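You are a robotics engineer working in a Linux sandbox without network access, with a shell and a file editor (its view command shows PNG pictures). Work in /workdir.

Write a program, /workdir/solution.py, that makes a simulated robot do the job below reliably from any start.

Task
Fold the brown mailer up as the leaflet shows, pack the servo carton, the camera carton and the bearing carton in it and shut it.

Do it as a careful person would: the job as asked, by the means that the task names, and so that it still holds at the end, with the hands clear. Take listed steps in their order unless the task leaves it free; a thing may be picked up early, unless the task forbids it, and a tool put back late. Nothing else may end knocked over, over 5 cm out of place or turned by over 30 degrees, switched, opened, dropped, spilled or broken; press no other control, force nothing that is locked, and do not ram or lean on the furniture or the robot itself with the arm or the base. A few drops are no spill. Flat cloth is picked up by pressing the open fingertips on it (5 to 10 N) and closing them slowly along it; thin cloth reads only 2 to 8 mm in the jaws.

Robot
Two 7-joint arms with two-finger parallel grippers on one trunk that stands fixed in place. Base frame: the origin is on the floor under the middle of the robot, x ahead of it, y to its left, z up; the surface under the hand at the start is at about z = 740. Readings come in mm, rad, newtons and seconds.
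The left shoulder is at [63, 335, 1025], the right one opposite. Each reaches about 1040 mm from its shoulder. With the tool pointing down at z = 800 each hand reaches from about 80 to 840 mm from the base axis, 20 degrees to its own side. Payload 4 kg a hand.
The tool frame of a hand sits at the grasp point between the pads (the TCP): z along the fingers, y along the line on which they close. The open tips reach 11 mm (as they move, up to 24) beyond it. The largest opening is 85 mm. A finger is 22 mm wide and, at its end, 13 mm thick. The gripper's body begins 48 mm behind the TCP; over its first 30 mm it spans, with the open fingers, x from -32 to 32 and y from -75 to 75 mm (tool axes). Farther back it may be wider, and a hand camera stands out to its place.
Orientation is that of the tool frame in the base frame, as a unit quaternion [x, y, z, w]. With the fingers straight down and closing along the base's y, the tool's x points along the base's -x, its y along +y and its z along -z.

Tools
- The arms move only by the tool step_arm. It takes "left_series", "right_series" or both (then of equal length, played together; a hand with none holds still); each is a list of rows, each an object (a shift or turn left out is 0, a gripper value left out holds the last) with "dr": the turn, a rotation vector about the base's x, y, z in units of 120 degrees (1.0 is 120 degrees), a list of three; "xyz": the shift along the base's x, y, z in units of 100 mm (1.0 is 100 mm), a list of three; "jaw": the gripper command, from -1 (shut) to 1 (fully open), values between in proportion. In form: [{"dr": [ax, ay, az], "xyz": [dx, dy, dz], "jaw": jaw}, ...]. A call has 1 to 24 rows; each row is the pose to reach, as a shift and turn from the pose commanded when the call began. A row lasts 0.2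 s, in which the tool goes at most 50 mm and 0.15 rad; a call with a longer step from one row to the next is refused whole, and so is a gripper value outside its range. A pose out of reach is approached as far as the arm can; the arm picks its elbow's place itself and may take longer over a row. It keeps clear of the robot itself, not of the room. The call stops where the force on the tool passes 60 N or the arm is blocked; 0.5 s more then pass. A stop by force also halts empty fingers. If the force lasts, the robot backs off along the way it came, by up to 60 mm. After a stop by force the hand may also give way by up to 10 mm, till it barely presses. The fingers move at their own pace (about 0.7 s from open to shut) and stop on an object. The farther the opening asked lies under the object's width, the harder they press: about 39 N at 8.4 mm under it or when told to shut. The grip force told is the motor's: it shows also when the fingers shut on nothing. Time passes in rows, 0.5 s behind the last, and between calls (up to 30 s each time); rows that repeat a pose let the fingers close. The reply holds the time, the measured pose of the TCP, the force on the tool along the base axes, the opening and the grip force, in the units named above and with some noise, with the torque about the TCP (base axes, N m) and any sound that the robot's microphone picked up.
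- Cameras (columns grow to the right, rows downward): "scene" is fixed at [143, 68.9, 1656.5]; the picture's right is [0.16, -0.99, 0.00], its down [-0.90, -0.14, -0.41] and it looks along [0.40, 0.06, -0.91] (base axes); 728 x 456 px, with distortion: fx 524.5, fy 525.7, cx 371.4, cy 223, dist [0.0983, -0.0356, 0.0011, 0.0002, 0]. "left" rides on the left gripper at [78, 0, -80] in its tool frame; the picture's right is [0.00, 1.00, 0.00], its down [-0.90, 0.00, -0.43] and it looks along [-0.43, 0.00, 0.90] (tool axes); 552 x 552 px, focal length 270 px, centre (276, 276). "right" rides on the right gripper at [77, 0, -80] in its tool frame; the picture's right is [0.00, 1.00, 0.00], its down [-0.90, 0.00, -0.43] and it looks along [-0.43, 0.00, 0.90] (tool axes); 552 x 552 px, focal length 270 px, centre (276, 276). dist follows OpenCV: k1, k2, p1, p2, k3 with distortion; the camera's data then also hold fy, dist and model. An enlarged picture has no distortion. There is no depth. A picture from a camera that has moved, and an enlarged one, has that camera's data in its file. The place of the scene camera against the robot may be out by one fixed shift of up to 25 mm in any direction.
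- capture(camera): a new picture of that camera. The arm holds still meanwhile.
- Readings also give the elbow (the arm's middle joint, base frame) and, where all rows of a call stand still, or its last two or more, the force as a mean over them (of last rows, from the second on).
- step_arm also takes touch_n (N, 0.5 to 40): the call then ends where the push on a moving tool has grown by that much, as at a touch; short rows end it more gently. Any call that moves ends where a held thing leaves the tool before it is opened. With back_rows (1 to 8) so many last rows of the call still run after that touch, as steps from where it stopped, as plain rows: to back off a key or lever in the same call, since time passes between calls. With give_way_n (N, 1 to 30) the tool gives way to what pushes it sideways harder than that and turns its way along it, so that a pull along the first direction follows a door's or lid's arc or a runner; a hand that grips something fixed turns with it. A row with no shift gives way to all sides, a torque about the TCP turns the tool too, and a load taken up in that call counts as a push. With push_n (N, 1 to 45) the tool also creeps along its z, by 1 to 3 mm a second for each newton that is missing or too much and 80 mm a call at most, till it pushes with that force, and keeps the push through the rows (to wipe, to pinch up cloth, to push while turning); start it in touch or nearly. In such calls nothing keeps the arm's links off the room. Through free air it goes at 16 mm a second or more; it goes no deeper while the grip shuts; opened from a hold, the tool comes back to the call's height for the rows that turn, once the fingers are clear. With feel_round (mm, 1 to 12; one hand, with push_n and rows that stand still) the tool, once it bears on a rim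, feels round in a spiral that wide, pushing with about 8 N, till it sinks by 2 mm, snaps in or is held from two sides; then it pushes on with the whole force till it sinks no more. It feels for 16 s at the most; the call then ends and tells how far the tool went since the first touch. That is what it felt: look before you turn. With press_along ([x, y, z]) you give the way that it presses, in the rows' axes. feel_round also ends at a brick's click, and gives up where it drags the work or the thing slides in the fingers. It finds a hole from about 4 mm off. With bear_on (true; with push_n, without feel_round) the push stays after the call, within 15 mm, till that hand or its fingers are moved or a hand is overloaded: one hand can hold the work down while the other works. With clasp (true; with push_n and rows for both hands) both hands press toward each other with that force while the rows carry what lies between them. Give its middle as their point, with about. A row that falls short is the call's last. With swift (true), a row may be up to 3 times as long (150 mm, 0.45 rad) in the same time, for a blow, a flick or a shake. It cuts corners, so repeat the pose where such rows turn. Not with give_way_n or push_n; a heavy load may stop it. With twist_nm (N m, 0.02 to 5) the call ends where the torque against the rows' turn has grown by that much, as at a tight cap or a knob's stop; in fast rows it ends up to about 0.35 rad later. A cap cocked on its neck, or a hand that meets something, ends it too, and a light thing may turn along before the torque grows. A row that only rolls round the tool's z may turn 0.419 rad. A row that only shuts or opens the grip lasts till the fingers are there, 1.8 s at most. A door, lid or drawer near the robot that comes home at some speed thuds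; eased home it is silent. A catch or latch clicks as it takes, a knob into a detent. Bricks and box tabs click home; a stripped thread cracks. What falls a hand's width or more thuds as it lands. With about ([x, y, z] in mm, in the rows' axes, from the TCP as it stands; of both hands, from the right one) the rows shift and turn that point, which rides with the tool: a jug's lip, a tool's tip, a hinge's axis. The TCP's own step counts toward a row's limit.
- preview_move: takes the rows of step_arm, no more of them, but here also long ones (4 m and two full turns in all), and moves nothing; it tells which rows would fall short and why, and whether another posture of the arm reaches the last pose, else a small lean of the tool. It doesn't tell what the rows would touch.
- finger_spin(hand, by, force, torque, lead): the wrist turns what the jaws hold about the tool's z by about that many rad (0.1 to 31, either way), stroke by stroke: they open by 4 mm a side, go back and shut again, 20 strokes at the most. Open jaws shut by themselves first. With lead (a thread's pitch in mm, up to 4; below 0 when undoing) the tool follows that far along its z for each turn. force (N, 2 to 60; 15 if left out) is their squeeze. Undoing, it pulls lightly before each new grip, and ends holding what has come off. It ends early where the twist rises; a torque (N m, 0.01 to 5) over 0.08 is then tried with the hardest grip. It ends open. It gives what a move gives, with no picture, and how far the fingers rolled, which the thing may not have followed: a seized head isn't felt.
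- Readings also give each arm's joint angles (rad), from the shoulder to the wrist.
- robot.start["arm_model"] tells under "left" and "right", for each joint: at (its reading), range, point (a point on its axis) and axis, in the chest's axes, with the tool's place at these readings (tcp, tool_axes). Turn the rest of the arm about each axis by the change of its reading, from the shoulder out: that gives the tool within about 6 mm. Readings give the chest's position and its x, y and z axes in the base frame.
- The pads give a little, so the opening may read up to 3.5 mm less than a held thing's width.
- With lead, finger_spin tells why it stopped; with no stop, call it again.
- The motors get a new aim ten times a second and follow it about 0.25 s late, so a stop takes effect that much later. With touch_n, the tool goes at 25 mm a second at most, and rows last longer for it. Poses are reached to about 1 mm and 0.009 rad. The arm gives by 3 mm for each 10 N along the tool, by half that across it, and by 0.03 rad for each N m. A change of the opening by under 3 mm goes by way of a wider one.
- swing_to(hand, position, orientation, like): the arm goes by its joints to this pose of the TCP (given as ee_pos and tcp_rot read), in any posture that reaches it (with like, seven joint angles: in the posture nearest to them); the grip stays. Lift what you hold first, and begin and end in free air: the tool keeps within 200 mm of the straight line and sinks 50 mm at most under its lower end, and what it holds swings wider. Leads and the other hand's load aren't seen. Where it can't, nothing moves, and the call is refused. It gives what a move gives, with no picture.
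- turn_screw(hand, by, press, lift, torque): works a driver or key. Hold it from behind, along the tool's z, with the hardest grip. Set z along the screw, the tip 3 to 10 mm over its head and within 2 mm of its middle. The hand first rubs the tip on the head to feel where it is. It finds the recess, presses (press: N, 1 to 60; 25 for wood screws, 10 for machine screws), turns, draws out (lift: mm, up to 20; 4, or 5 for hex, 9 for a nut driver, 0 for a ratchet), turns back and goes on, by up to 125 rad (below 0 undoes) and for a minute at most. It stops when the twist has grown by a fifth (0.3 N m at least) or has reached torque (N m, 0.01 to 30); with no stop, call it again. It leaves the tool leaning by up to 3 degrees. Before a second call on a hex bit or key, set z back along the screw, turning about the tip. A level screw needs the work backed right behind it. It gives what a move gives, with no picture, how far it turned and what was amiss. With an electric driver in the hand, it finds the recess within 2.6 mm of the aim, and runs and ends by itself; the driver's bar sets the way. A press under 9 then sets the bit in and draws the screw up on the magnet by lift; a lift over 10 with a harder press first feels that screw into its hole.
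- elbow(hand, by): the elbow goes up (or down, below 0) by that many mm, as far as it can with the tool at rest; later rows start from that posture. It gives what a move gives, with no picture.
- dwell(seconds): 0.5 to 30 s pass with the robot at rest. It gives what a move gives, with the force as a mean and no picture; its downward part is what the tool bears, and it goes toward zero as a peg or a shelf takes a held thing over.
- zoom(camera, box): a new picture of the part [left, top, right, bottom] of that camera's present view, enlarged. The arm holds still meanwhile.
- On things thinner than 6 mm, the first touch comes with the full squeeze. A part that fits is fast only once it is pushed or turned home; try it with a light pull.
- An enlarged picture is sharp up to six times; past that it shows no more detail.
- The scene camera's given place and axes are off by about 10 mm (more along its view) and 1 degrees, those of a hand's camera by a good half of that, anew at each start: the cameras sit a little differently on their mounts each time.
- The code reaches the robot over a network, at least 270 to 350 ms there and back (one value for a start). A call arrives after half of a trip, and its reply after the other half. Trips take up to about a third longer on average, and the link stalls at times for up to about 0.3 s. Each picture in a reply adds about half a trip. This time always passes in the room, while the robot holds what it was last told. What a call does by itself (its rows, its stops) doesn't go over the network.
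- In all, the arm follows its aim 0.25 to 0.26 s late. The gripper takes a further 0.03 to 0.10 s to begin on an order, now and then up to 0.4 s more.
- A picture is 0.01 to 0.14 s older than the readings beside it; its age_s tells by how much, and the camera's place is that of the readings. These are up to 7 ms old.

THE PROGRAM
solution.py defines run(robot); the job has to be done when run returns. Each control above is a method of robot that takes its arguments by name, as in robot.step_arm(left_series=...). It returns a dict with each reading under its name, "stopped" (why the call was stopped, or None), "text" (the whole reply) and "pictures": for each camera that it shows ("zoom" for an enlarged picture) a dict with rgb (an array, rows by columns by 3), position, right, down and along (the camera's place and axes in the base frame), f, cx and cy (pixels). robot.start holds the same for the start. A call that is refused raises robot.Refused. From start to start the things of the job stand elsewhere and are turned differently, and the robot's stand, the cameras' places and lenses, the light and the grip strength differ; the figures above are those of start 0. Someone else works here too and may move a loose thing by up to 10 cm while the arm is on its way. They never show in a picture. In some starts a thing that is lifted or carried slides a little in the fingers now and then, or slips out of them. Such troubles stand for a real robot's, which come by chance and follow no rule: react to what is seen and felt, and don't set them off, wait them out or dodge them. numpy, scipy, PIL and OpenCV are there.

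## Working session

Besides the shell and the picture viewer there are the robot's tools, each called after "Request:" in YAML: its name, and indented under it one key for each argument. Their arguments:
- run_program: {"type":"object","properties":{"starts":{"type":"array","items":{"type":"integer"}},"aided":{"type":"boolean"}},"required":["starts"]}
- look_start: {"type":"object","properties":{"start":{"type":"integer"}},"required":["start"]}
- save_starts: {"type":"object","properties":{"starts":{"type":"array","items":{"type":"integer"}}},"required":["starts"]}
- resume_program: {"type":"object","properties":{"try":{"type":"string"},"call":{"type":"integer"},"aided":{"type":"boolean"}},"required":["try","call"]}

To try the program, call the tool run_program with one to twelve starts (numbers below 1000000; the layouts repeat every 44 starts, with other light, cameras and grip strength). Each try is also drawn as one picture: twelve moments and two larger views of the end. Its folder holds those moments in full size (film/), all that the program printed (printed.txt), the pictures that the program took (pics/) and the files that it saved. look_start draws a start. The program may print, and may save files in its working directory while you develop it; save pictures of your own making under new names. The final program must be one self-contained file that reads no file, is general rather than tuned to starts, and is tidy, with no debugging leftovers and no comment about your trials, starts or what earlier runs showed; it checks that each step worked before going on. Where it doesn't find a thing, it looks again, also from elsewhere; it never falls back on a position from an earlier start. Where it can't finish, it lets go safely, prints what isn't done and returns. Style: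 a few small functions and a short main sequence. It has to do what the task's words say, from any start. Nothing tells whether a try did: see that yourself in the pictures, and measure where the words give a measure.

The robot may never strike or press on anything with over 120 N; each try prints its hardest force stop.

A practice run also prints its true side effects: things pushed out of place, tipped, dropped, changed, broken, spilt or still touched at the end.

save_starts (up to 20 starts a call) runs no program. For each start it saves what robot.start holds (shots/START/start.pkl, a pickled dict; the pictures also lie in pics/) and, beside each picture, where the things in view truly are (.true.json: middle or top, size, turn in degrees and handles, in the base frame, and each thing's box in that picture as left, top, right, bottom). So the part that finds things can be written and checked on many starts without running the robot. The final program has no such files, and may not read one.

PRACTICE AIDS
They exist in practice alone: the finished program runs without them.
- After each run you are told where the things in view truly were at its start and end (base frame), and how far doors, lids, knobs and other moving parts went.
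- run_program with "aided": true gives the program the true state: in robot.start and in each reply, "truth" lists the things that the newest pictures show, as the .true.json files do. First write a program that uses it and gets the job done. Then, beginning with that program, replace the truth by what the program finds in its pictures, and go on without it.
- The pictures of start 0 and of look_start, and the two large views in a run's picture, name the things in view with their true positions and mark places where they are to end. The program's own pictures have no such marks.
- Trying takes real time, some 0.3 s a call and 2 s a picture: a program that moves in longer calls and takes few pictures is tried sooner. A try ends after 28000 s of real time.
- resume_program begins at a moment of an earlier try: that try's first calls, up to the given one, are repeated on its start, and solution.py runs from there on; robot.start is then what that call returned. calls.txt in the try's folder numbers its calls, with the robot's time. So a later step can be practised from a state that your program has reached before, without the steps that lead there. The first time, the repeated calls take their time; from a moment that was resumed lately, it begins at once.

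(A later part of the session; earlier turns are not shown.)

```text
truly, parts that move: brown mailer right lid wing turns from 90 (shut) to 0 (open) degrees: 0 at the start, 0 to 166.5 on the way, 91.6 at the end; brown mailer right front ear turns from 90 (shut) to 0 (open) degrees: -0 at the start, -19.5 to 143.9 on the way, 89.5 at the end; brown mailer right outer wall turns from 90 (shut) to 0 (open) degrees: -0 at the start, -1.9 to 90.5 on the way, 89.6 at the end; brown mailer right wall top turns from 90 (shut) to 0 (open) degrees: -0 at the start, -3.2 to 89.2 on the way, 85.3 at the end; brown mailer right inner wall turns from 90 (shut) to 0 (open) degrees: -0 at the start, -0 to 128.8 on the way, 94 at the end; brown mailer front wall turns from 90 (shut) to 0 (open) degrees: 0 at the start, 0 to 146.9 on the way, 91.1 at the end; brown mailer right back ear turns from 90 (shut) to 0 (open) degrees: 0 at the start, -2.2 to 146 on the way, 89.4 at the end; brown mailer tuck flap turns from 90 (shut) to 0 (open) degrees: -0 at the start, -41.2 to 117.1 on the way, 81.5 at the end
shut: the lid crease stands at 52 degrees
The mailer is folded, packed and shut.

start 25: the program ran to its end; ended at 1256 s after 591 calls; force stops 2, the hardest at 60 N; side effects: none; picture: runs/066_start25/film.png
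truly, at the start (base frame, mm): brown mailer middle [302.0, 108.0, 741.0], turned -85.0 degrees; servo carton middle [496.0, -80.0, 750.0], turned -127.0 degrees; brown mailer inside top [306.0, 108.0, 742.0], turned -85.0 degrees; camera carton middle [649.0, -53.0, 748.0], turned -156.0 degrees; bearing carton middle [369.0, -140.0, 748.0], turned 177.0 degrees; blue plug middle [479.0, -335.0, 745.0], turned -90.0 degrees; blue plug middle [479.0, -395.0, 745.0], turned -90.0 degrees; blue lead middle [371.0, -365.0, 742.0]; brown mailer left lid wing middle [454.0, 222.0, 741.0], turned to 0.0 degrees (shut 90.0, open 0.0); brown mailer tuck flap middle [540.0, 131.0, 741.0], turned to -0.0 degrees (shut 90.0, open 0.0); brown mailer lid middle [463.0, 123.0, 741.0], turned to -0.0 degrees (shut 90.0, open 0.0); leaflet middle [744.0, 237.0, 873.0], turned -88.0 degrees; brown mailer left back ear middle [372.0, 222.0, 741.0], turned to 0.0 degrees (shut 90.0, open 0.0); brown mailer right inner wall middle [320.0, -74.0, 741.0], turned to -0.0 degrees (shut 90.0, open 0.0); red plug middle [479.0, -474.0, 746.0], turned -90.0 degrees; brown mailer back wall middle [384.0, 116.0, 741.0], turned to -0.0 degrees (shut 90.0, open 0.0)
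truly, at the end (base frame, mm): brown mailer middle [471.0, 146.0, 741.0], turned -77.0 degrees; pin cap middle [360.0, 468.0, 752.0], turned 90.0 degrees; gear arm middle [360.0, 545.0, 757.0], turned -90.0 degrees; pin cap middle [295.0, 468.0, 752.0], turned 90.0 degrees; claw link middle [295.0, 545.0, 757.0], turned -90.0 degrees; parts board middle [410.0, 520.0, 747.0], turned -90.0 degrees; gear cover middle [488.0, 478.0, 756.0], turned -90.0 degrees; brown mailer right wall top middle [489.0, 63.0, 802.0], turned to 85.8 degrees (shut 90.0, open 0.0); right claw finger middle [482.0, 562.0, 764.0], turned -90.0 degrees; brown mailer right lid wing middle [487.0, 71.0, 780.0], turned to 91.6 degrees (shut 90.0, open 0.0); brown mailer right outer wall middle [490.0, 60.0, 772.0], turned to 89.6 degrees (shut 90.0, open 0.0); brown mailer right inner wall middle [489.0, 66.0, 773.0], turned to 93.5 degrees (shut 90.0, open 0.0); brown mailer left wall top middle [452.0, 228.0, 802.0], turned to 80.8 degrees (shut 90.0, open 0.0); brown mailer lid middle [471.0, 146.0, 802.0], turned to 88.8 degrees (shut 90.0, open 0.0); brown mailer tuck flap middle [423.0, 135.0, 775.0], turned to 90.8 degrees (shut 90.0, open 0.0); brown mailer front wall middle [420.0, 134.0, 771.0], turned to 89.6 degrees (shut 90.0, open 0.0)
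truly, parts that move: brown mailer left lid wing turns from 90 (shut) to 0 (open) degrees: 0 at the start, 0 to 163.4 on the way, 91.2 at the end; brown mailer tuck flap turns from 90 (shut) to 0 (open) degrees: -0 at the start, -39.5 to 116.2 on the way, 90.8 at the end; brown mailer lid turns from 90 (shut) to 0 (open) degrees: -0 at the start, -0.4 to 88.9 on the way, 88.8 at the end; brown mailer left back ear turns from 90 (shut) to 0 (open) degrees: 0 at the start, -1.2 to 147.9 on the way, 89.4 at the end; brown mailer right inner wall turns from 90 (shut) to 0 (open) degrees: -0 at the start, -0 to 125.7 on the way, 93.5 at the end; brown mailer back wall turns from 90 (shut) to 0 (open) degrees: -0 at the start, -0.1 to 91.3 on the way, 90.8 at the end; brown mailer left inner wall turns from 90 (shut) to 0 (open) degrees: -0 at the start, -0.1 to 127.7 on the way, 98.4 at the end; brown mailer right wall top turns from 90 (shut) to 0 (open) degrees: -0 at the start, -3.6 to 88.6 on the way, 85.8 at the end
The mailer is folded, packed and shut.

start 10: the program ran to its end; ended at 1363 s after 642 calls; force stops 3, the hardest at 60 N; side effects: none; picture: runs/066_start10/film.png
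truly, at the start (base frame, mm): brown mailer middle [310.0, 168.0, 741.0], turned -88.0 degrees; servo carton middle [544.0, 12.0, 750.0], turned 102.0 degrees; brown mailer inside top [314.0, 169.0, 742.0], turned -88.0 degrees; camera carton middle [411.0, -66.0, 748.0], turned -138.0 degrees; bearing carton middle [492.0, -67.0, 748.0], turned 83.0 degrees; brown mailer left lid wing middle [468.0, 275.0, 741.0], turned to 0.0 degrees (shut 90.0, open 0.0); brown mailer right inner wall middle [317.0, -14.0, 741.0], turned to -0.0 degrees (shut 90.0, open 0.0); brown mailer left back ear middle [385.0, 278.0, 741.0], turned to 0.0 degrees (shut 90.0, open 0.0); brown mailer lid middle [471.0, 175.0, 741.0], turned to -0.0 degrees (shut 90.0, open 0.0); blue plug middle [478.0, -285.0, 745.0], turned -90.0 degrees; brown mailer right back ear middle [394.0, 65.0, 741.0], turned to 0.0 degrees (shut 90.0, open 0.0); brown mailer right wall top middle [316.0, 18.0, 741.0], turned to -0.0 degrees (shut 90.0, open 0.0); brown mailer right lid wing middle [476.0, 76.0, 741.0], turned to 0.0 degrees (shut 90.0, open 0.0); brown mailer tuck flap middle [548.0, 178.0, 741.0], turned to -0.0 degrees (shut 90.0, open 0.0); brown mailer back wall middle [391.0, 172.0, 741.0], turned to -0.0 degrees (shut 90.0, open 0.0); brown mailer right outer wall middle [315.0, 51.0, 741.0], turned to -0.0 degrees (shut 90.0, open 0.0)
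truly, at the end (base frame, mm): brown mailer middle [498.0, 194.0, 741.0], turned -82.0 degrees; pin cap middle [360.0, 518.0, 752.0], turned 90.0 degrees; pin cap middle [295.0, 518.0, 752.0], turned 90.0 degrees; gear arm middle [360.0, 595.0, 757.0], turned -90.0 degrees; gear cover middle [488.0, 528.0, 756.0], turned -90.0 degrees; parts board middle [410.0, 570.0, 747.0], turned -90.0 degrees; claw link middle [295.0, 595.0, 757.0], turned -90.0 degrees; brown mailer left wall top middle [486.0, 277.0, 802.0], turned to 82.9 degrees (shut 90.0, open 0.0); right claw finger middle [482.0, 612.0, 764.0], turned -90.0 degrees; brown mailer right wall top middle [510.0, 110.0, 802.0], turned to 86.3 degrees (shut 90.0, open 0.0); brown mailer left outer wall middle [485.0, 280.0, 772.0], turned to 89.6 degrees (shut 90.0, open 0.0); brown mailer left lid wing middle [488.0, 270.0, 778.0], turned to 90.2 degrees (shut 90.0, open 0.0); brown mailer left inner wall middle [486.0, 274.0, 773.0], turned to 96.4 degrees (shut 90.0, open 0.0); blue plug middle [478.0, -285.0, 745.0], turned -90.0 degrees; blue lead middle [371.0, -315.0, 742.0]; brown mailer right outer wall middle [511.0, 108.0, 772.0], turned to 89.6 degrees (shut 90.0, open 0.0)
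truly, parts that move: brown mailer left lid wing turns from 90 (shut) to 0 (open) degrees: 0 at the start, 0 to 163.6 on the way, 90.2 at the end; brown mailer right inner wall turns from 90 (shut) to 0 (open) degrees: -0 at the start, -0.1 to 128.1 on the way, 93 at the end; brown mailer left back ear turns from 90 (shut) to 0 (open) degrees: 0 at the start, -1 to 145.2 on the way, 90 at the end; brown mailer lid turns from 90 (shut) to 0 (open) degrees: -0 at the start, -2.6 to 91.4 on the way, 91.3 at the end; brown mailer right back ear turns from 90 (shut) to 0 (open) degrees: 0 at the start, -6.6 to 145.5 on the way, 89.4 at the end; brown mailer right wall top turns from 90 (shut) to 0 (open) degrees: -0 at the start, -3.4 to 89.1 on the way, 86.3 at the end; brown mailer right lid wing turns from 90 (shut) to 0 (open) degrees: 0 at the start, 0 to 168.2 on the way, 92.5 at the end; brown mailer tuck flap turns from 90 (shut) to 0 (open) degrees: -0 at the start, -38.3 to 114.4 on the way, 88.2 at the end
raise_front: the front crease stands at 0 degrees
raise_front: the front crease stands at 0 degrees
The mailer is folded, packed and shut.

start 38: the program ran to its end; ended at 1221 s after 576 calls; force stops 1, the hardest at 60 N; side effects: none; picture: runs/066_start38/film.png
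truly, at the start (base frame, mm): brown mailer middle [447.0, 71.0, 741.0], turned -74.0 degrees; servo carton middle [470.0, -198.0, 750.0], turned -14.0 degrees; brown mailer inside top [450.0, 72.0, 742.0], turned -74.0 degrees; camera carton middle [765.0, -127.0, 748.0], turned 114.0 degrees; bearing carton middle [591.0, -87.0, 748.0], turned -78.0 degrees; brown mailer left back ear middle [493.0, 196.0, 741.0], turned to 0.0 degrees (shut 90.0, open 0.0); brown mailer left lid wing middle [574.0, 212.0, 741.0], turned to 0.0 degrees (shut 90.0, open 0.0); brown mailer left outer wall middle [413.0, 184.0, 741.0], turned to -0.0 degrees (shut 90.0, open 0.0); brown mailer left wall top middle [404.0, 216.0, 741.0], turned to -0.0 degrees (shut 90.0, open 0.0); brown mailer back wall middle [525.0, 94.0, 741.0], turned to -0.0 degrees (shut 90.0, open 0.0); brown mailer left inner wall middle [395.0, 247.0, 741.0], turned to -0.0 degrees (shut 90.0, open 0.0); brown mailer lid middle [602.0, 117.0, 741.0], turned to -0.0 degrees (shut 90.0, open 0.0); brown mailer left front ear middle [340.0, 151.0, 741.0], turned to -0.0 degrees (shut 90.0, open 0.0); brown mailer tuck flap middle [675.0, 138.0, 741.0], turned to -0.0 degrees (shut 90.0, open 0.0); blue lead middle [471.0, -415.0, 742.0]; blue plug middle [579.0, -385.0, 745.0], turned -90.0 degrees
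truly, at the end (base frame, mm): brown mailer middle [475.0, 141.0, 741.0], turned -76.0 degrees; claw link middle [395.0, 495.0, 757.0], turned -90.0 degrees; pin cap middle [395.0, 418.0, 752.0], turned 90.0 degrees; gear arm middle [460.0, 495.0, 757.0], turned -90.0 degrees; pin cap middle [460.0, 418.0, 752.0], turned 90.0 degrees; brown mailer right wall top middle [496.0, 59.0, 802.0], turned to 85.9 degrees (shut 90.0, open 0.0); parts board middle [510.0, 470.0, 747.0], turned -90.0 degrees; brown mailer right lid wing middle [496.0, 66.0, 779.0], turned to 90.4 degrees (shut 90.0, open 0.0); brown mailer right outer wall middle [497.0, 56.0, 772.0], turned to 89.6 degrees (shut 90.0, open 0.0); brown mailer right inner wall middle [495.0, 62.0, 773.0], turned to 93.4 degrees (shut 90.0, open 0.0); brown mailer left wall top middle [454.0, 223.0, 802.0], turned to 84.6 degrees (shut 90.0, open 0.0); right claw finger middle [582.0, 512.0, 764.0], turned -90.0 degrees; brown mailer tuck flap middle [428.0, 129.0, 773.0], turned to 88.6 degrees (shut 90.0, open 0.0); brown mailer lid middle [477.0, 141.0, 801.0], turned to 91.0 degrees (shut 90.0, open 0.0); brown mailer front wall middle [426.0, 128.0, 771.0], turned to 90.7 degrees (shut 90.0, open 0.0); gear cover middle [588.0, 428.0, 756.0], turned -90.0 degrees
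truly, parts that move: brown mailer left back ear turns from 90 (shut) to 0 (open) degrees: 0 at the start, -0.9 to 147.4 on the way, 91.1 at the end; brown mailer left lid wing turns from 90 (shut) to 0 (open) degrees: 0 at the start, 0 to 164.8 on the way, 91 at the end; brown mailer left outer wall turns from 90 (shut) to 0 (open) degrees: -0 at the start, -0.1 to 90.6 on the way, 89.6 at the end; brown mailer left wall top turns from 90 (shut) to 0 (open) degrees: -0 at the start, -2.9 to 87.9 on the way, 84.6 at the end; brown mailer back wall turns from 90 (shut) to 0 (open) degrees: -0 at the start, -0 to 91.3 on the way, 89.7 at the end; brown mailer left inner wall turns from 90 (shut) to 0 (open) degrees: -0 at the start, -0 to 125.1 on the way, 94.7 at the end; brown mailer lid turns from 90 (shut) to 0 (open) degrees: -0 at the start, -4.1 to 91.2 on the way, 91 at the end; brown mailer left front ear turns from 90 (shut) to 0 (open) degrees: -0 at the start, -10.2 to 147.7 on the way, 90 at the end
The mailer is folded, packed and shut.

start 14: the program ran to its end; ended at 1271 s after 587 calls; force stops 0; side effects: none; picture: runs/066_start14/film.png
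truly, at the start (base frame, mm): brown mailer middle [423.0, 299.0, 741.0], turned -109.0 degrees; servo carton middle [405.0, -16.0, 750.0], turned -57.0 degrees; brown mailer inside top [427.0, 298.0, 742.0], turned -109.0 degrees; camera carton middle [483.0, -92.0, 748.0], turned 90.0 degrees; bearing carton middle [542.0, -15.0, 748.0], turned 90.0 degrees; gear cover middle [538.0, 578.0, 756.0], turned -90.0 degrees; brown mailer left inner wall middle [484.0, 472.0, 741.0], turned to -0.0 degrees (shut 90.0, open 0.0); brown mailer left wall top middle [473.0, 441.0, 741.0], turned to -0.0 degrees (shut 90.0, open 0.0); pin cap middle [410.0, 568.0, 752.0], turned 90.0 degrees; brown mailer left outer wall middle [462.0, 410.0, 741.0], turned to -0.0 degrees (shut 90.0, open 0.0); brown mailer left back ear middle [534.0, 373.0, 741.0], turned to 0.0 degrees (shut 90.0, open 0.0); parts board middle [460.0, 620.0, 747.0], turned -90.0 degrees; right claw finger middle [532.0, 662.0, 764.0], turned -90.0 degrees; brown mailer left front ear middle [383.0, 426.0, 741.0], turned to -0.0 degrees (shut 90.0, open 0.0); gear arm middle [410.0, 645.0, 757.0], turned -90.0 degrees; pin cap middle [345.0, 568.0, 752.0], turned 90.0 degrees
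truly, at the end (base frame, mm): brown mailer middle [501.0, 195.0, 741.0], turned -81.0 degrees; pin cap middle [345.0, 568.0, 752.0], turned 90.0 degrees; brown mailer left wall top middle [488.0, 279.0, 802.0], turned to 87.1 degrees (shut 90.0, open 0.0); claw link middle [345.0, 645.0, 757.0], turned -90.0 degrees; parts board middle [460.0, 620.0, 747.0], turned -90.0 degrees; blue lead middle [421.0, -265.0, 742.0]; gear cover middle [538.0, 578.0, 756.0], turned -90.0 degrees; brown mailer right wall top middle [513.0, 112.0, 802.0], turned to 84.0 degrees (shut 90.0, open 0.0); brown mailer left outer wall middle [488.0, 282.0, 772.0], turned to 89.5 degrees (shut 90.0, open 0.0); brown mailer left inner wall middle [489.0, 276.0, 773.0], turned to 92.2 degrees (shut 90.0, open 0.0); blue plug middle [529.0, -235.0, 745.0], turned -90.0 degrees; brown mailer right outer wall middle [514.0, 109.0, 772.0], turned to 89.6 degrees (shut 90.0, open 0.0); brown mailer right lid wing middle [514.0, 120.0, 778.0], turned to 91.1 degrees (shut 90.0, open 0.0); brown mailer right inner wall middle [513.0, 115.0, 773.0], turned to 95.2 degrees (shut 90.0, open 0.0); right claw finger middle [532.0, 662.0, 764.0], turned -90.0 degrees; blue plug middle [529.0, -295.0, 745.0], turned -90.0 degrees
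truly, parts that move: brown mailer left inner wall turns from 90 (shut) to 0 (open) degrees: -0 at the start, -0 to 126.2 on the way, 92.2 at the end; brown mailer left wall top turns from 90 (shut) to 0 (open) degrees: -0 at the start, -3.2 to 87.3 on the way, 87.1 at the end; brown mailer left outer wall turns from 90 (shut) to 0 (open) degrees: -0 at the start, -0.1 to 90.6 on the way, 89.5 at the end; brown mailer left back ear turns from 90 (shut) to 0 (open) degrees: 0 at the start, -1 to 148.2 on the way, 90 at the end; brown mailer left front ear turns from 90 (shut) to 0 (open) degrees: -0 at the start, -9.7 to 145.2 on the way, 90 at the end; brown mailer front wall turns from 90 (shut) to 0 (open) degrees: 0 at the start, 0 to 143 on the way, 90.5 at the end; brown mailer right outer wall turns from 90 (shut) to 0 (open) degrees: -0 at the start, -0.6 to 90.5 on the way, 89.6 at the end; brown mailer right back ear turns from 90 (shut) to 0 (open) degrees: 0 at the start, -6.6 to 146.6 on the way, 89.4 at the end
The mailer is folded, packed and shut.

start 27: the program ran to its end; ended at 1237 s after 555 calls; force stops 0; side effects: none; picture: runs/066_start27/film.png
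truly, at the start (base frame, mm): brown mailer middle [356.0, 193.0, 741.0], turned -109.0 degrees; servo carton middle [527.0, -50.0, 750.0], turned 89.0 degrees; brown mailer inside top [360.0, 192.0, 742.0], turned -109.0 degrees; camera carton middle [595.0, -126.0, 748.0], turned -103.0 degrees; bearing carton middle [688.0, -102.0, 748.0], turned 107.0 degrees; brown mailer left back ear middle [466.0, 268.0, 741.0], turned to 0.0 degrees (shut 90.0, open 0.0); brown mailer left lid wing middle [541.0, 235.0, 741.0], turned to 0.0 degrees (shut 90.0, open 0.0); brown mailer back wall middle [433.0, 167.0, 741.0], turned to -0.0 degrees (shut 90.0, open 0.0); brown mailer left outer wall middle [394.0, 304.0, 741.0], turned to -0.0 degrees (shut 90.0, open 0.0); brown mailer lid middle [509.0, 141.0, 741.0], turned to -0.0 degrees (shut 90.0, open 0.0); brown mailer left wall top middle [404.0, 336.0, 741.0], turned to -0.0 degrees (shut 90.0, open 0.0); brown mailer left inner wall middle [414.0, 366.0, 741.0], turned to -0.0 degrees (shut 90.0, open 0.0); brown mailer tuck flap middle [582.0, 117.0, 741.0], turned to -0.0 degrees (shut 90.0, open 0.0); brown mailer left front ear middle [314.0, 320.0, 741.0], turned to -0.0 degrees (shut 90.0, open 0.0); brown mailer right lid wing middle [477.0, 47.0, 741.0], turned to 0.0 degrees (shut 90.0, open 0.0); brown mailer right back ear middle [397.0, 66.0, 741.0], turned to 0.0 degrees (shut 90.0, open 0.0)
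truly, at the end (base frame, mm): brown mailer middle [475.0, 143.0, 741.0], turned -77.0 degrees; pin cap middle [345.0, 468.0, 752.0], turned 90.0 degrees; pin cap middle [410.0, 468.0, 752.0], turned 90.0 degrees; gear arm middle [410.0, 545.0, 757.0], turned -90.0 degrees; parts board middle [460.0, 520.0, 747.0], turned -90.0 degrees; brown mailer right wall top middle [494.0, 60.0, 802.0], turned to 87.9 degrees (shut 90.0, open 0.0); gear cover middle [538.0, 478.0, 756.0], turned -90.0 degrees; brown mailer right outer wall middle [494.0, 58.0, 772.0], turned to 89.5 degrees (shut 90.0, open 0.0); right claw finger middle [532.0, 562.0, 764.0], turned -90.0 degrees; brown mailer right lid wing middle [494.0, 69.0, 777.0], turned to 92.4 degrees (shut 90.0, open 0.0); brown mailer right inner wall middle [493.0, 64.0, 773.0], turned to 91.4 degrees (shut 90.0, open 0.0); brown mailer left wall top middle [457.0, 225.0, 802.0], turned to 84.3 degrees (shut 90.0, open 0.0); brown mailer lid middle [477.0, 143.0, 800.0], turned to 93.0 degrees (shut 90.0, open 0.0); brown mailer front wall middle [426.0, 132.0, 771.0], turned to 91.2 degrees (shut 90.0, open 0.0); brown mailer tuck flap middle [428.0, 132.0, 771.0], turned to 86.4 degrees (shut 90.0, open 0.0); brown mailer left outer wall middle [456.0, 228.0, 772.0], turned to 89.6 degrees (shut 90.0, open 0.0)
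truly, parts that move: brown mailer left back ear turns from 90 (shut) to 0 (open) degrees: 0 at the start, -1 to 149.9 on the way, 90.1 at the end; brown mailer left lid wing turns from 90 (shut) to 0 (open) degrees: 0 at the start, 0 to 164.1 on the way, 91.8 at the end; brown mailer back wall turns from 90 (shut) to 0 (open) degrees: -0 at the start, -0.1 to 91.3 on the way, 89.3 at the end; brown mailer left outer wall turns from 90 (shut) to 0 (open) degrees: -0 at the start, -0.1 to 90.5 on the way, 89.6 at the end; brown mailer lid turns from 90 (shut) to 0 (open) degrees: -0 at the start, -2.6 to 93.2 on the way, 93 at the end; brown mailer left wall top turns from 90 (shut) to 0 (open) degrees: -0 at the start, -2.3 to 88.2 on the way, 84.3 at the end; brown mailer left inner wall turns from 90 (shut) to 0 (open) degrees: -0 at the start, -0 to 127.8 on the way, 95 at the end; brown mailer tuck flap turns from 90 (shut) to 0 (open) degrees: -0 at the start, -38.7 to 118.6 on the way, 86.4 at the end
The mailer is folded, packed and shut.

start 13: the program ran to its end; ended at 825 s after 370 calls; force stops 0; side effects: spares mailer front is still touched; picture: runs/066_start13/film.png
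truly, at the start (base frame, mm): brown mailer middle [377.0, 102.0, 741.0], turned -96.0 degrees; servo carton middle [315.0, -152.0, 750.0], turned -42.0 degrees; brown mailer inside top [381.0, 102.0, 742.0], turned -96.0 degrees; camera carton middle [420.0, -191.0, 748.0], turned 140.0 degrees; bearing carton middle [536.0, -194.0, 748.0], turned 143.0 degrees; brown mailer left lid wing middle [548.0, 185.0, 741.0], turned to 0.0 degrees (shut 90.0, open 0.0); brown mailer left back ear middle [467.0, 200.0, 741.0], turned to 0.0 degrees (shut 90.0, open 0.0); brown mailer lid middle [538.0, 86.0, 741.0], turned to -0.0 degrees (shut 90.0, open 0.0); brown mailer back wall middle [458.0, 94.0, 741.0], turned to -0.0 degrees (shut 90.0, open 0.0); brown mailer tuck flap middle [614.0, 78.0, 741.0], turned to -0.0 degrees (shut 90.0, open 0.0); brown mailer left outer wall middle [389.0, 219.0, 741.0], turned to -0.0 degrees (shut 90.0, open 0.0); brown mailer left wall top middle [392.0, 252.0, 741.0], turned to -0.0 degrees (shut 90.0, open 0.0); brown mailer right lid wing middle [528.0, -13.0, 741.0], turned to 0.0 degrees (shut 90.0, open 0.0); leaflet middle [793.0, 161.0, 873.0], turned -85.0 degrees; brown mailer left inner wall middle [395.0, 284.0, 741.0], turned to -0.0 degrees (shut 90.0, open 0.0); brown mailer right back ear middle [446.0, -12.0, 741.0], turned to 0.0 degrees (shut 90.0, open 0.0)
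truly, at the end (base frame, mm): brown mailer middle [354.0, 570.0, 993.0], turned -105.0 degrees; servo carton middle [315.0, -152.0, 750.0], turned -42.0 degrees; brown mailer inside top [358.0, 571.0, 992.0], turned -105.0 degrees; camera carton middle [420.0, -191.0, 748.0], turned 140.0 degrees; bearing carton middle [536.0, -194.0, 748.0], turned 143.0 degrees; brown mailer front wall middle [335.0, 524.0, 1025.0], turned to 91.0 degrees (shut 90.0, open 0.0); brown mailer right front ear middle [339.0, 492.0, 943.0], turned to 86.8 degrees (shut 90.0, open 0.0); brown mailer tuck flap middle [478.0, 470.0, 1035.0], turned to 77.3 degrees (shut 90.0, open 0.0); brown mailer lid middle [467.0, 522.0, 1004.0], turned to 11.9 degrees (shut 90.0, open 0.0); brown mailer right back ear middle [387.0, 520.0, 917.0], turned to 85.1 degrees (shut 90.0, open 0.0); brown mailer back wall middle [415.0, 577.0, 979.0], turned to 82.5 degrees (shut 90.0, open 0.0); brown mailer right outer wall middle [351.0, 499.0, 907.0], turned to 40.5 degrees (shut 90.0, open 0.0); brown mailer right lid wing middle [452.0, 469.0, 922.0], turned to 4.5 degrees (shut 90.0, open 0.0); brown mailer right wall top middle [362.0, 471.0, 893.0], turned to 0.9 degrees (shut 90.0, open 0.0); brown mailer right inner wall middle [379.0, 444.0, 891.0], turned to 25.9 degrees (shut 90.0, open 0.0); claw link middle [345.0, 495.0, 757.0], turned -90.0 degrees
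truly, parts that move: brown mailer left lid wing turns from 90 (shut) to 0 (open) degrees: 0 at the start, 0 to 0.1 on the way, 0.1 at the end; brown mailer left back ear turns from 90 (shut) to 0 (open) degrees: 0 at the start, 0 to 147.4 on the way, 89.8 at the end; brown mailer lid turns from 90 (shut) to 0 (open) degrees: -0 at the start, -0.1 to 34.7 on the way, 11.9 at the end; brown mailer back wall turns from 90 (shut) to 0 (open) degrees: -0 at the start, -0.1 to 82.8 on the way, 82.5 at the end; brown mailer tuck flap turns from 90 (shut) to 0 (open) degrees: -0 at the start, -45.1 to 132.3 on the way, 77.3 at the end; brown mailer left outer wall turns from 90 (shut) to 0 (open) degrees: -0 at the start, -0.1 to 90.6 on the way, 89.6 at the end; brown mailer left wall top turns from 90 (shut) to 0 (open) degrees: -0 at the start, -3 to 85.7 on the way, 83.6 at the end; brown mailer right lid wing turns from 90 (shut) to 0 (open) degrees: 0 at the start, 0 to 17.8 on the way, 4.5 at the end
lock_side: the mailer has been moved
lock_side: the mailer is not seen
lock_side: the mailer is not seen
lock_side: the mailer is not seen
Not done: lock_side, put_in, slide_aside, put_in, slide_aside, put_in, fold_wing, fold_tuck, fold_wing, shut

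start 36: the program ran to its end; ended at 1151 s after 555 calls; force stops 0; side effects: none; picture: runs/066_start36/film.png
truly, at the start (base frame, mm): brown mailer middle [418.0, 80.0, 741.0], turned -80.0 degrees; servo carton middle [605.0, -169.0, 750.0], turned -171.0 degrees; brown mailer inside top [422.0, 81.0, 742.0], turned -80.0 degrees; camera carton middle [412.0, -178.0, 748.0], turned -88.0 degrees; bearing carton middle [588.0, -89.0, 748.0], turned -40.0 degrees; brown mailer right inner wall middle [451.0, -99.0, 741.0], turned to -0.0 degrees (shut 90.0, open 0.0); brown mailer right wall top middle [445.0, -68.0, 741.0], turned to -0.0 degrees (shut 90.0, open 0.0); blue plug middle [579.0, -385.0, 745.0], turned -90.0 degrees; blue lead middle [471.0, -415.0, 742.0]; brown mailer right outer wall middle [439.0, -35.0, 741.0], turned to -0.0 degrees (shut 90.0, open 0.0); brown mailer left back ear middle [477.0, 200.0, 741.0], turned to 0.0 degrees (shut 90.0, open 0.0); brown mailer left lid wing middle [560.0, 207.0, 741.0], turned to 0.0 degrees (shut 90.0, open 0.0); brown mailer right back ear middle [516.0, -10.0, 741.0], turned to 0.0 degrees (shut 90.0, open 0.0); brown mailer left outer wall middle [397.0, 196.0, 741.0], turned to -0.0 degrees (shut 90.0, open 0.0); brown mailer left wall top middle [391.0, 229.0, 741.0], turned to -0.0 degrees (shut 90.0, open 0.0); brown mailer left inner wall middle [385.0, 260.0, 741.0], turned to -0.0 degrees (shut 90.0, open 0.0)
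truly, at the end (base frame, mm): brown mailer middle [474.0, 145.0, 741.0], turned -78.0 degrees; claw link middle [395.0, 495.0, 757.0], turned -90.0 degrees; pin cap middle [395.0, 418.0, 752.0], turned 90.0 degrees; gear arm middle [460.0, 495.0, 757.0], turned -90.0 degrees; pin cap middle [460.0, 418.0, 752.0], turned 90.0 degrees; brown mailer right wall top middle [492.0, 63.0, 802.0], turned to 86.2 degrees (shut 90.0, open 0.0); parts board middle [510.0, 470.0, 747.0], turned -90.0 degrees; brown mailer right outer wall middle [492.0, 60.0, 772.0], turned to 89.6 degrees (shut 90.0, open 0.0); brown mailer right lid wing middle [492.0, 70.0, 777.0], turned to 90.1 degrees (shut 90.0, open 0.0); brown mailer right inner wall middle [491.0, 66.0, 773.0], turned to 93.1 degrees (shut 90.0, open 0.0); brown mailer left wall top middle [456.0, 228.0, 802.0], turned to 84.1 degrees (shut 90.0, open 0.0); right claw finger middle [582.0, 512.0, 764.0], turned -90.0 degrees; gear cover middle [588.0, 428.0, 756.0], turned -90.0 degrees; brown mailer lid middle [475.0, 146.0, 800.0], turned to 92.3 degrees (shut 90.0, open 0.0); brown mailer front wall middle [424.0, 135.0, 771.0], turned to 90.5 degrees (shut 90.0, open 0.0); brown mailer tuck flap middle [427.0, 135.0, 771.0], turned to 87.2 degrees (shut 90.0, open 0.0)
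truly, parts that move: brown mailer right inner wall turns from 90 (shut) to 0 (open) degrees: -0 at the start, -0 to 127.5 on the way, 93.1 at the end; brown mailer right wall top turns from 90 (shut) to 0 (open) degrees: -0 at the start, -3.3 to 90.4 on the way, 86.2 at the end; brown mailer right outer wall turns from 90 (shut) to 0 (open) degrees: -0 at the start, -1 to 90.5 on the way, 89.6 at the end; brown mailer left back ear turns from 90 (shut) to 0 (open) degrees: 0 at the start, -1 to 148.9 on the way, 91 at the end; brown mailer left lid wing turns from 90 (shut) to 0 (open) degrees: 0 at the start, 0 to 163.4 on the way, 89.8 at the end; brown mailer right back ear turns from 90 (shut) to 0 (open) degrees: 0 at the start, -7.2 to 147 on the way, 89.4 at the end; brown mailer left outer wall turns from 90 (shut) to 0 (open) degrees: -0 at the start, -0 to 90.6 on the way, 89.6 at the end; brown mailer left wall top turns from 90 (shut) to 0 (open) degrees: -0 at the start, -2.8 to 87.6 on the way, 84.1 at the end
The mailer is folded, packed and shut.

start 31: the program ran to its end; ended at 1263 s after 591 calls; force stops 0; side effects: none; picture: runs/066_start31/film.png
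truly, at the start (base frame, mm): brown mailer middle [417.0, 10.0, 741.0], turned -106.0 degrees; servo carton middle [465.0, -177.0, 750.0], turned -66.0 degrees; brown mailer inside top [421.0, 9.0, 742.0], turned -106.0 degrees; camera carton middle [726.0, -155.0, 748.0], turned -38.0 degrees; bearing carton middle [595.0, -205.0, 748.0], turned -157.0 degrees; blue lead middle [471.0, -415.0, 742.0]; blue plug middle [579.0, -385.0, 745.0], turned -90.0 degrees; blue plug middle [579.0, -445.0, 745.0], turned -90.0 degrees; brown mailer left inner wall middle [468.0, 186.0, 741.0], turned to -0.0 degrees (shut 90.0, open 0.0); brown mailer left wall top middle [459.0, 155.0, 741.0], turned to -0.0 degrees (shut 90.0, open 0.0); brown mailer left back ear middle [523.0, 90.0, 741.0], turned to 0.0 degrees (shut 90.0, open 0.0); brown mailer left outer wall middle [450.0, 123.0, 741.0], turned to -0.0 degrees (shut 90.0, open 0.0); brown mailer left lid wing middle [600.0, 61.0, 741.0], turned to 0.0 degrees (shut 90.0, open 0.0); red plug middle [579.0, -524.0, 746.0], turned -90.0 degrees; brown mailer left front ear middle [370.0, 134.0, 741.0], turned to -0.0 degrees (shut 90.0, open 0.0); brown mailer back wall middle [496.0, -13.0, 741.0], turned to -0.0 degrees (shut 90.0, open 0.0)
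truly, at the end (base frame, mm): brown mailer middle [477.0, 146.0, 741.0], turned -77.0 degrees; claw link middle [395.0, 495.0, 757.0], turned -90.0 degrees; pin cap middle [395.0, 418.0, 752.0], turned 90.0 degrees; gear arm middle [460.0, 495.0, 757.0], turned -90.0 degrees; pin cap middle [460.0, 418.0, 752.0], turned 90.0 degrees; brown mailer right wall top middle [496.0, 63.0, 802.0], turned to 84.1 degrees (shut 90.0, open 0.0); parts board middle [510.0, 470.0, 747.0], turned -90.0 degrees; brown mailer right outer wall middle [496.0, 61.0, 772.0], turned to 89.6 degrees (shut 90.0, open 0.0); brown mailer right lid wing middle [496.0, 72.0, 777.0], turned to 92.3 degrees (shut 90.0, open 0.0); brown mailer right inner wall middle [495.0, 67.0, 773.0], turned to 95.2 degrees (shut 90.0, open 0.0); brown mailer left wall top middle [458.0, 228.0, 802.0], turned to 80.3 degrees (shut 90.0, open 0.0); right claw finger middle [582.0, 512.0, 764.0], turned -90.0 degrees; brown mailer lid middle [478.0, 146.0, 800.0], turned to 92.2 degrees (shut 90.0, open 0.0); brown mailer front wall middle [427.0, 134.0, 771.0], turned to 90.4 degrees (shut 90.0, open 0.0); brown mailer tuck flap middle [430.0, 135.0, 771.0], turned to 87.3 degrees (shut 90.0, open 0.0); gear cover middle [588.0, 428.0, 756.0], turned -90.0 degrees
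truly, parts that move: brown mailer left inner wall turns from 90 (shut) to 0 (open) degrees: -0 at the start, -0.1 to 126.8 on the way, 98.9 at the end; brown mailer left wall top turns from 90 (shut) to 0 (open) degrees: -0 at the start, -3.3 to 84.5 on the way, 80.3 at the end; brown mailer left back ear turns from 90 (shut) to 0 (open) degrees: 0 at the start, -1 to 145.6 on the way, 90 at the end; brown mailer left outer wall turns from 90 (shut) to 0 (open) degrees: -0 at the start, -0.1 to 90.5 on the way, 89.6 at the end; brown mailer left lid wing turns from 90 (shut) to 0 (open) degrees: 0 at the start, 0 to 164.3 on the way, 91.7 at the end; brown mailer left front ear turns from 90 (shut) to 0 (open) degrees: -0 at the start, -18.1 to 157.8 on the way, 90.2 at the end; brown mailer back wall turns from 90 (shut) to 0 (open) degrees: -0 at the start, -0.1 to 91.3 on the way, 90 at the end; brown mailer right outer wall turns from 90 (shut) to 0 (open) degrees: -0 at the start, -1.4 to 90.5 on the way, 89.6 at the end
make_room: the servo carton is not in the fingers
The mailer is folded, packed and shut.

start 0: the program ran to its end; ended at 1392 s after 631 calls; force stops 0; side effects: none; picture: runs/066_start0/film.png
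truly, at the start (base frame, mm): brown mailer middle [421.0, 215.0, 741.0], turned -74.0 degrees; servo carton middle [624.0, -18.0, 750.0], turned 59.0 degrees; brown mailer inside top [425.0, 216.0, 742.0], turned -74.0 degrees; camera carton middle [632.0, -144.0, 748.0], turned -15.0 degrees; bearing carton middle [488.0, -90.0, 748.0], turned -54.0 degrees; brown mailer left back ear middle [468.0, 340.0, 741.0], turned to 0.0 degrees (shut 90.0, open 0.0); brown mailer left lid wing middle [549.0, 356.0, 741.0], turned to 0.0 degrees (shut 90.0, open 0.0); brown mailer back wall middle [499.0, 238.0, 741.0], turned to -0.0 degrees (shut 90.0, open 0.0); brown mailer lid middle [576.0, 260.0, 741.0], turned to -0.0 degrees (shut 90.0, open 0.0); brown mailer left outer wall middle [388.0, 328.0, 741.0], turned to -0.0 degrees (shut 90.0, open 0.0); brown mailer left wall top middle [379.0, 360.0, 741.0], turned to -0.0 degrees (shut 90.0, open 0.0); brown mailer left inner wall middle [370.0, 391.0, 741.0], turned to -0.0 degrees (shut 90.0, open 0.0); brown mailer tuck flap middle [650.0, 282.0, 741.0], turned to -0.0 degrees (shut 90.0, open 0.0); pin cap middle [460.0, 518.0, 752.0], turned 90.0 degrees; gear cover middle [588.0, 528.0, 756.0], turned -90.0 degrees; brown mailer left front ear middle [315.0, 295.0, 741.0], turned to -0.0 degrees (shut 90.0, open 0.0)
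truly, at the end (base frame, mm): brown mailer middle [508.0, 196.0, 741.0], turned -76.0 degrees; pin cap middle [395.0, 518.0, 752.0], turned 90.0 degrees; pin cap middle [460.0, 518.0, 752.0], turned 90.0 degrees; claw link middle [395.0, 595.0, 757.0], turned -90.0 degrees; gear arm middle [460.0, 595.0, 757.0], turned -90.0 degrees; brown mailer left wall top middle [488.0, 278.0, 802.0], turned to 83.8 degrees (shut 90.0, open 0.0); parts board middle [510.0, 570.0, 747.0], turned -90.0 degrees; brown mailer left outer wall middle [488.0, 281.0, 772.0], turned to 89.6 degrees (shut 90.0, open 0.0); brown mailer left inner wall middle [489.0, 275.0, 773.0], turned to 95.5 degrees (shut 90.0, open 0.0); brown mailer left lid wing middle [499.0, 272.0, 777.0], turned to 91.8 degrees (shut 90.0, open 0.0); brown mailer left back ear middle [520.0, 285.0, 772.0], turned to 89.4 degrees (shut 90.0, open 0.0); brown mailer right wall top middle [528.0, 113.0, 802.0], turned to 82.5 degrees (shut 90.0, open 0.0); gear cover middle [588.0, 528.0, 756.0], turned -90.0 degrees; brown mailer right front ear middle [500.0, 107.0, 770.0], turned to 89.5 degrees (shut 90.0, open 0.0); brown mailer right outer wall middle [529.0, 111.0, 772.0], turned to 89.6 degrees (shut 90.0, open 0.0); right claw finger middle [582.0, 612.0, 764.0], turned -90.0 degrees
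truly, parts that move: brown mailer left back ear turns from 90 (shut) to 0 (open) degrees: 0 at the start, -1.1 to 153.1 on the way, 89.4 at the end; brown mailer left lid wing turns from 90 (shut) to 0 (open) degrees: 0 at the start, -0.1 to 164.4 on the way, 91.8 at the end; brown mailer back wall turns from 90 (shut) to 0 (open) degrees: -0 at the start, -0.1 to 91.3 on the way, 83.2 at the end; brown mailer lid turns from 90 (shut) to 0 (open) degrees: -0 at the start, -0.1 to 99.4 on the way, 98.7 at the end; brown mailer left outer wall turns from 90 (shut) to 0 (open) degrees: -0 at the start, -0 to 90.6 on the way, 89.6 at the end; brown mailer left wall top turns from 90 (shut) to 0 (open) degrees: -0 at the start, -3.3 to 87.2 on the way, 83.8 at the end; brown mailer left inner wall turns from 90 (shut) to 0 (open) degrees: -0 at the start, -0 to 124.8 on the way, 95.5 at the end; brown mailer tuck flap turns from 90 (shut) to 0 (open) degrees: -0 at the start, -39.3 to 115.8 on the way, 80.1 at the end
shut: the lid crease stands at 51 degrees
The mailer is folded, packed and shut.
```

```bash
cd /workdir; W=200 dev/lg 066_start13 'FAILED|STOP|confirm|HEARD|STEP 1[345]|SHORT|held|fit' | tail -22; python3 dev/o9.py 066 | cut -c1-200
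```

```text
#300 HEARD heard: click
#306   fit 1 m 1.37 d 0.3 [468.8 146.6  13.4] err [0.8 0.6 0.4] 
#306   fit 1 m 1.37 d 0.3 [468.8 146.6  13.4] err [0.8 0.6 0.4] 
#306  confirm left outer 90 | Fr 86/81 Ba 83/84 Li 12/7 LFE 89/90 LBE 89/90 LO 90/90 LR 84/85 LI 96/95 RFE 85/88 RBE 86/88 RO 42/42
#306 STEP 15 lock_side right t=701 19:43:24
#311   fit 1 m 1.36 d 0.3 [468.2 144.3  13.9] err [ 0.2  0.3 -0.1] 
#318   fit 1 m 0.35 d 1.6 [497.6 150.9   7.4] err [-6.4  1.9 -5.6] 
#320   fit 3 m 1.21 d 0.3 [505.4 148.   13.4] err [ 1.4 -1.   0.4] 
#320 FAILED the mailer has been moved [-39  18  19] F[-4  5 35] [ -43 -217  150] F[0 0 0] [-29.  64. -72. 116.  74.  48.  87.] [-31.  69. -81.  89.  34.  58. 151.]
#335   fit 1 m 0.02 d 7.1 [506.6 143.2  14. ] err [125.6 -58.8  31. ] 
#337   fit 3 m 0.07 d 4.1 [449.7 263.2  13.6] err [68.7 61.2 30.6] 
#337   fit 3 m 0.39 d 0.4 [405.2 447.1  89.1] err [  24.2 -114.9  106.1] 
#337 FAILED the mailer is not seen [-56 345 279] F[ 0  0 -1] [-53 -35 100] F[0 0 0] [ -75.   55. -114.  102.   50.  103.  142.] [ 20.  67. -74.  68.  63.  85.  21.]
#348   fit 1 m 0.01 d 7.1 [506.5 143.3  14. ] err [132.5 -62.7  30. ] 
#350   fit 3 m 0.02 d 4.6 [430.8 249.7  -4.6] err [57.8 42.7 11.4] 
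#350   fit 3 m 0.31 d 0.6 [405.2 444.7  88.9] err [  32.2 -122.3  104.9] 
#350 FAILED the mailer is not seen [-57 346 280] F[ 1  0 -1] [-52 -34  99] F[1 0 0] [ -75.   55. -114.  101.   50.  103.  142.] [ 20.  65. -70.  67.  60.  83.  21.]
#361   fit 1 m 0.01 d 7.1 [506.4 143.7  13.9] err [142.4 -64.3  29.9] 
#363   fit 3 m 0.02 d 4.5 [439.2 247.9  -6.2] err [75.2 39.9  9.8] 
#363   fit 3 m 0.25 d 1.3 [405.2 420.9  89.6] err [  41.2 -147.1  105.6] 
#363 FAILED the mailer is not seen [-57 344 280] F[ 0 -1 -1] [-52 -36  97] F[ 0 -1 -1] [ -75.   55. -114.  101.   50.  103.  142.] [ 20.  65. -70.  68.  59.  83.  22.]
19:55
/066_start0 l ('87', '81') z14 F11 o7.6/23  | z13 F14 o7.8/38 CLICK[-1]
/066_start0 r ('87', '83') z14 F13 o8.0/22 CLICK[-1]
066_start10 l ('87', '82') z14 F11 o7.8/23 CLICK[-1]
066_start10 r ('87', '83') z14 F9 o7.7/21 CLICK[-1]
066_start13 l ('87', '75') z14 F14 o8.0/32  | z12 F13 o7.8/42 CLICK[0]
066_start13 r ('86', '83') 
066_start14 l ('85', '82') z13 F13 o7.8/38 CLICK[-1]
066_start14 r ('85', '83') z13 F13 o7.9/22 CLICK[-1]
066_start15 l ('87', '79') z15 F8 o7.6/26  | z14 F6 o7.8/26 CLICK[0]
066_start15 r ('87', '83') 
066_start25 l ('88', '82') z14 F14 o8.3/15 CLICK[0]
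066_start25 r ('88', '83') z13 F10 o7.9/9 CLICK[-1]
066_start27 l ('87', '83') z15 F10 o8.1/16 CLICK[-1]
066_start27 r ('87', '84') z12 F9 o8.1/18 CLICK[-1]
066_start29 l ('88', '82') z15 F10 o7.9/24 CLICK[-1]
066_start29 r ('88', '83') z13 F11 o7.9/22 CLICK[-1]
066_start31 l ('88', '83') z16 F10 o8.0/11 CLICK[-1]
066_start31 r ('88', '83') z14 F10 o7.8/17 CLICK[-1]
066_start36 l ('86', '83') z14 F9 o8.5/11 CLICK[-1]
066_start36 r ('86', '83') z12 F11 o7.8/20 CLICK[-1]
066_start38 l ('86', '83') z14 F14 o8.2/31 CLICK[-1]
066_start38 r ('85', '83') z14 F12 o7.9/14 CLICK[-1]
066_start66 l ('86', '80') z14 F13 o8.4/24  | z12 F13 o8.3/39 CLICK[-1]
066_start66 r ('86', '83') z13 F10 o7.9/22 CLICK[-1]
```

```bash
cd /workdir; for s in 66 0 29 25; do echo $s; grep -E 'PEEK|confirm lid' runs/066_start$s/log.txt | sed -E 's/ +/ /g; s/array//g' | cut -c1-170 | head -13; done
```

```text
66
#530 PEEK [ 92 -16 151] F[-1 0 -1] Fr 86 Ba 87 Li 6 Tu 57 LW 91 RW 92 [([ 22., -48., 11.]), ([-13., 47., 10.]), ([ 4., 5., 13.])]
#533 PEEK [-24 -15 125] F[0 1 2] Fr 86 Ba 91 Li 49 Tu 57 LW 91 RW 92 [([ 22., -48., 11.]), ([-13., 47., 10.]), ([ 4., 5., 13.])]
#536 PEEK [-32 -16 125] F[0 0 1] Fr 86 Ba 91 Li 43 Tu 59 LW 91 RW 92 []
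#539 PEEK [-13 -15 109] F[-2 -1 2] Fr 86 Ba 91 Li 41 Tu 116 LW 91 RW 92 []
#542 PEEK [-25 -15 82] F[1 1 0] Fr 86 Ba 91 Li 61 Tu 117 LW 91 RW 92 [([-13., 47., 10.])]
#545 PEEK [-40 -15 90] F[ 0 -2 1] Fr 86 Ba 91 Li 64 Tu 68 LW 91 RW 92 [([-13., 47., 10.])]
#548 PEEK [-43 -14 66] F[2 0 9] Fr 86 Ba 91 Li 84 Tu 50 LW 94 RW 92 []
#556 PEEK [-64 -31 51] F[-7 -5 5] Fr 87 Ba 83 Li 82 Tu 68 LW 93 RW 92 []
#559 PEEK [-82 -31 51] F[-1 -1 0] Fr 87 Ba 83 Li 71 Tu 68 LW 92 RW 92 []
#564 confirm lid 52 | Fr 87/88 Ba 83/83 Li 51/52 Tu 68/88 LBE 90/90 LW 91/90 LO 90/90 LR 84/85 RBE 89/90 RW 92/90 RO 90/86 RR 86/85 RI 93/95
#592 PEEK [ 93 -16 151] F[ 1 0 -1] Fr 87 Ba 83 Li 51 Tu 68 LW 91 RW 92 [([ 5., 6., 13.])]
#595 PEEK [-23 -14 124] F[0 0 1] Fr 87 Ba 83 Li 58 Tu 68 LW 91 RW 92 [([ 5., 6., 13.])]
#598 PEEK [-33 -14 125] F[-2 0 2] Fr 87 Ba 83 Li 55 Tu 68 LW 91 RW 92 []
0
#529 PEEK [ 92 -11 150] F[ 0 0 -1] Fr 86 Ba 86 Li 4 Tu 57 LW 92 RW 91 [([ 25., -44., 11.]), ([-14., 49., 10.]), ([ 2., 5., 13.])]
#532 PEEK [-27 -14 127] F[-1 1 2] Fr 86 Ba 91 Li 49 Tu 57 LW 92 RW 91 [([ 24., -44., 10.]), ([-14., 49., 10.]), ([ 1., 5., 13.])]
#535 PEEK [-35 -15 127] F[0 0 1] Fr 86 Ba 91 Li 42 Tu 59 LW 92 RW 91 [([-14., 49., 10.])]
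#538 PEEK [-14 -14 110] F[-2 -1 3] Fr 86 Ba 91 Li 43 Tu 113 LW 92 RW 91 [([-15., 50., 10.]), ([ 1., 5., 13.])]
#541 PEEK [-25 -14 84] F[-1 0 2] Fr 86 Ba 91 Li 61 Tu 116 LW 92 RW 91 [([-15., 50., 10.]), ([ 1., 5., 13.])]
#544 PEEK [-42 -14 91] F[2 0 1] Fr 86 Ba 91 Li 65 Tu 67 LW 92 RW 91 []
#547 PEEK [-43 -15 67] F[ 1 -1 7] Fr 86 Ba 91 Li 84 Tu 43 LW 92 RW 91 []
#555 PEEK [-64 -30 52] F[-8 -4 4] Fr 87 Ba 83 Li 81 Tu 69 LW 92 RW 91 []
#558 PEEK [-82 -30 51] F[ 0 -1 1] Fr 87 Ba 83 Li 71 Tu 69 LW 92 RW 91 []
#563 confirm lid 51 | Fr 87/87 Ba 83/84 Li 51/51 Tu 68/87 LBE 91/90 LW 92/90 LO 90/90 LR 84/85 LI 96/95 RFE 89/88 RBE 89/90 RW 91/88 RO 90/87 RR 83/85 RI 96/95
#592 PEEK [ 93 -16 150] F[0 0 2] Fr 87 Ba 83 Li 51 Tu 67 LW 92 RW 91 [([-14., 49., 10.]), ([ 1., 5., 13.])]
#595 PEEK [-23 -16 122] F[ 0 -1 1] Fr 87 Ba 83 Li 61 Tu 67 LW 92 RW 91 [([-15., 50., 10.]), ([ 1., 5., 13.])]
#598 PEEK [-33 -16 123] F[-2 0 2] Fr 87 Ba 83 Li 57 Tu 67 LW 92 RW 91 [([-15., 50., 10.])]
29
#551 PEEK [ 93 -15 148] F[0 1 0] Fr 88 Ba 89 Li 2 Tu 57 LW 91 RW 92 [([ 23., -47., 11.]), ([-14., 54., 10.]), ([ 3., 6., 13.])]
#554 PEEK [-24 -16 123] F[0 1 2] Fr 88 Ba 91 Li 51 Tu 57 LW 91 RW 92 [([ 23., -47., 10.]), ([-14., 54., 10.]), ([ 3., 5., 13.])]
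#557 PEEK [-33 -16 124] F[0 0 1] Fr 88 Ba 91 Li 44 Tu 61 LW 91 RW 92 []
#560 PEEK [-13 -16 107] F[-2 0 1] Fr 88 Ba 91 Li 43 Tu 118 LW 91 RW 92 []
#563 PEEK [-25 -14 81] F[ 1 -2 2] Fr 88 Ba 91 Li 63 Tu 117 LW 91 RW 92 [([-14., 54., 10.])]
#566 PEEK [-40 -14 88] F[2 1 2] Fr 87 Ba 91 Li 67 Tu 103 LW 91 RW 92 [([-14., 54., 10.])]
#569 PEEK [-44 -14 61] F[0 0 3] Fr 87 Ba 91 Li 91 Tu 88 LW 91 RW 92 []
#577 PEEK [-64 -29 50] F[-4 -2 2] Fr 91 Ba 90 Li 93 Tu 86 RW 92 []
#580 PEEK [-82 -28 49] F[0 0 0] Fr 91 Ba 90 Li 93 Tu 86 RW 92 []
#585 confirm lid 93 | Fr 91/91 Ba 90/88 Li 93/93 Tu 87/88 LO 90/90 LR 81/85 LI 98/95 RW 92/90 RO 90/90 RR 85/85 RI 94/95
25
#552 PEEK [ 92 -14 153] F[0 0 1] Fr 88 Ba 89 Li 3 Tu 56 LW 91 RW 92 [([ 21., -47., 11.]), ([-13., 49., 10.]), ([ 3., 3., 13.])]
#555 PEEK [-25 -14 127] F[0 1 2] Fr 88 Ba 91 Li 49 Tu 56 LW 91 RW 92 [([ 21., -46., 11.]), ([-13., 50., 10.]), ([ 3., 4., 13.])]
#558 PEEK [-33 -16 127] F[0 0 0] Fr 88 Ba 91 Li 42 Tu 59 LW 91 RW 92 [([-13., 50., 10.])]
#561 PEEK [-14 -15 110] F[-3 -1 2] Fr 88 Ba 91 Li 43 Tu 112 LW 91 RW 92 [([-13., 49., 10.]), ([ 4., 3., 13.])]
#564 PEEK [-24 -16 84] F[-2 1 2] Fr 88 Ba 91 Li 61 Tu 116 LW 91 RW 92 [([-13., 49., 10.]), ([ 4., 3., 13.])]
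#567 PEEK [-38 -17 91] F[ 2 -1 1] Fr 84 Ba 91 Li 62 Tu 100 LW 91 RW 92 [([-13., 49., 10.])]
#570 PEEK [-44 -15 64] F[-1 -1 2] Fr 83 Ba 91 Li 88 Tu 90 LW 91 RW 92 []
#578 PEEK [-64 -30 50] F[-4 -1 1] Fr 90 Ba 91 Li 89 Tu 91 LW 91 RW 92 []
#581 PEEK [-83 -30 49] F[ 0 1 -1] Fr 90 Ba 91 Li 89 Tu 91 LW 91 RW 92 []
#586 confirm lid 88 | Fr 90/91 Ba 91/88 Li 89/88 Tu 91/88 LW 91/90 LO 90/90 LR 81/85 LI 98/95 RW 92/90 RO 90/89 RR 86/85 RI 94/95
```

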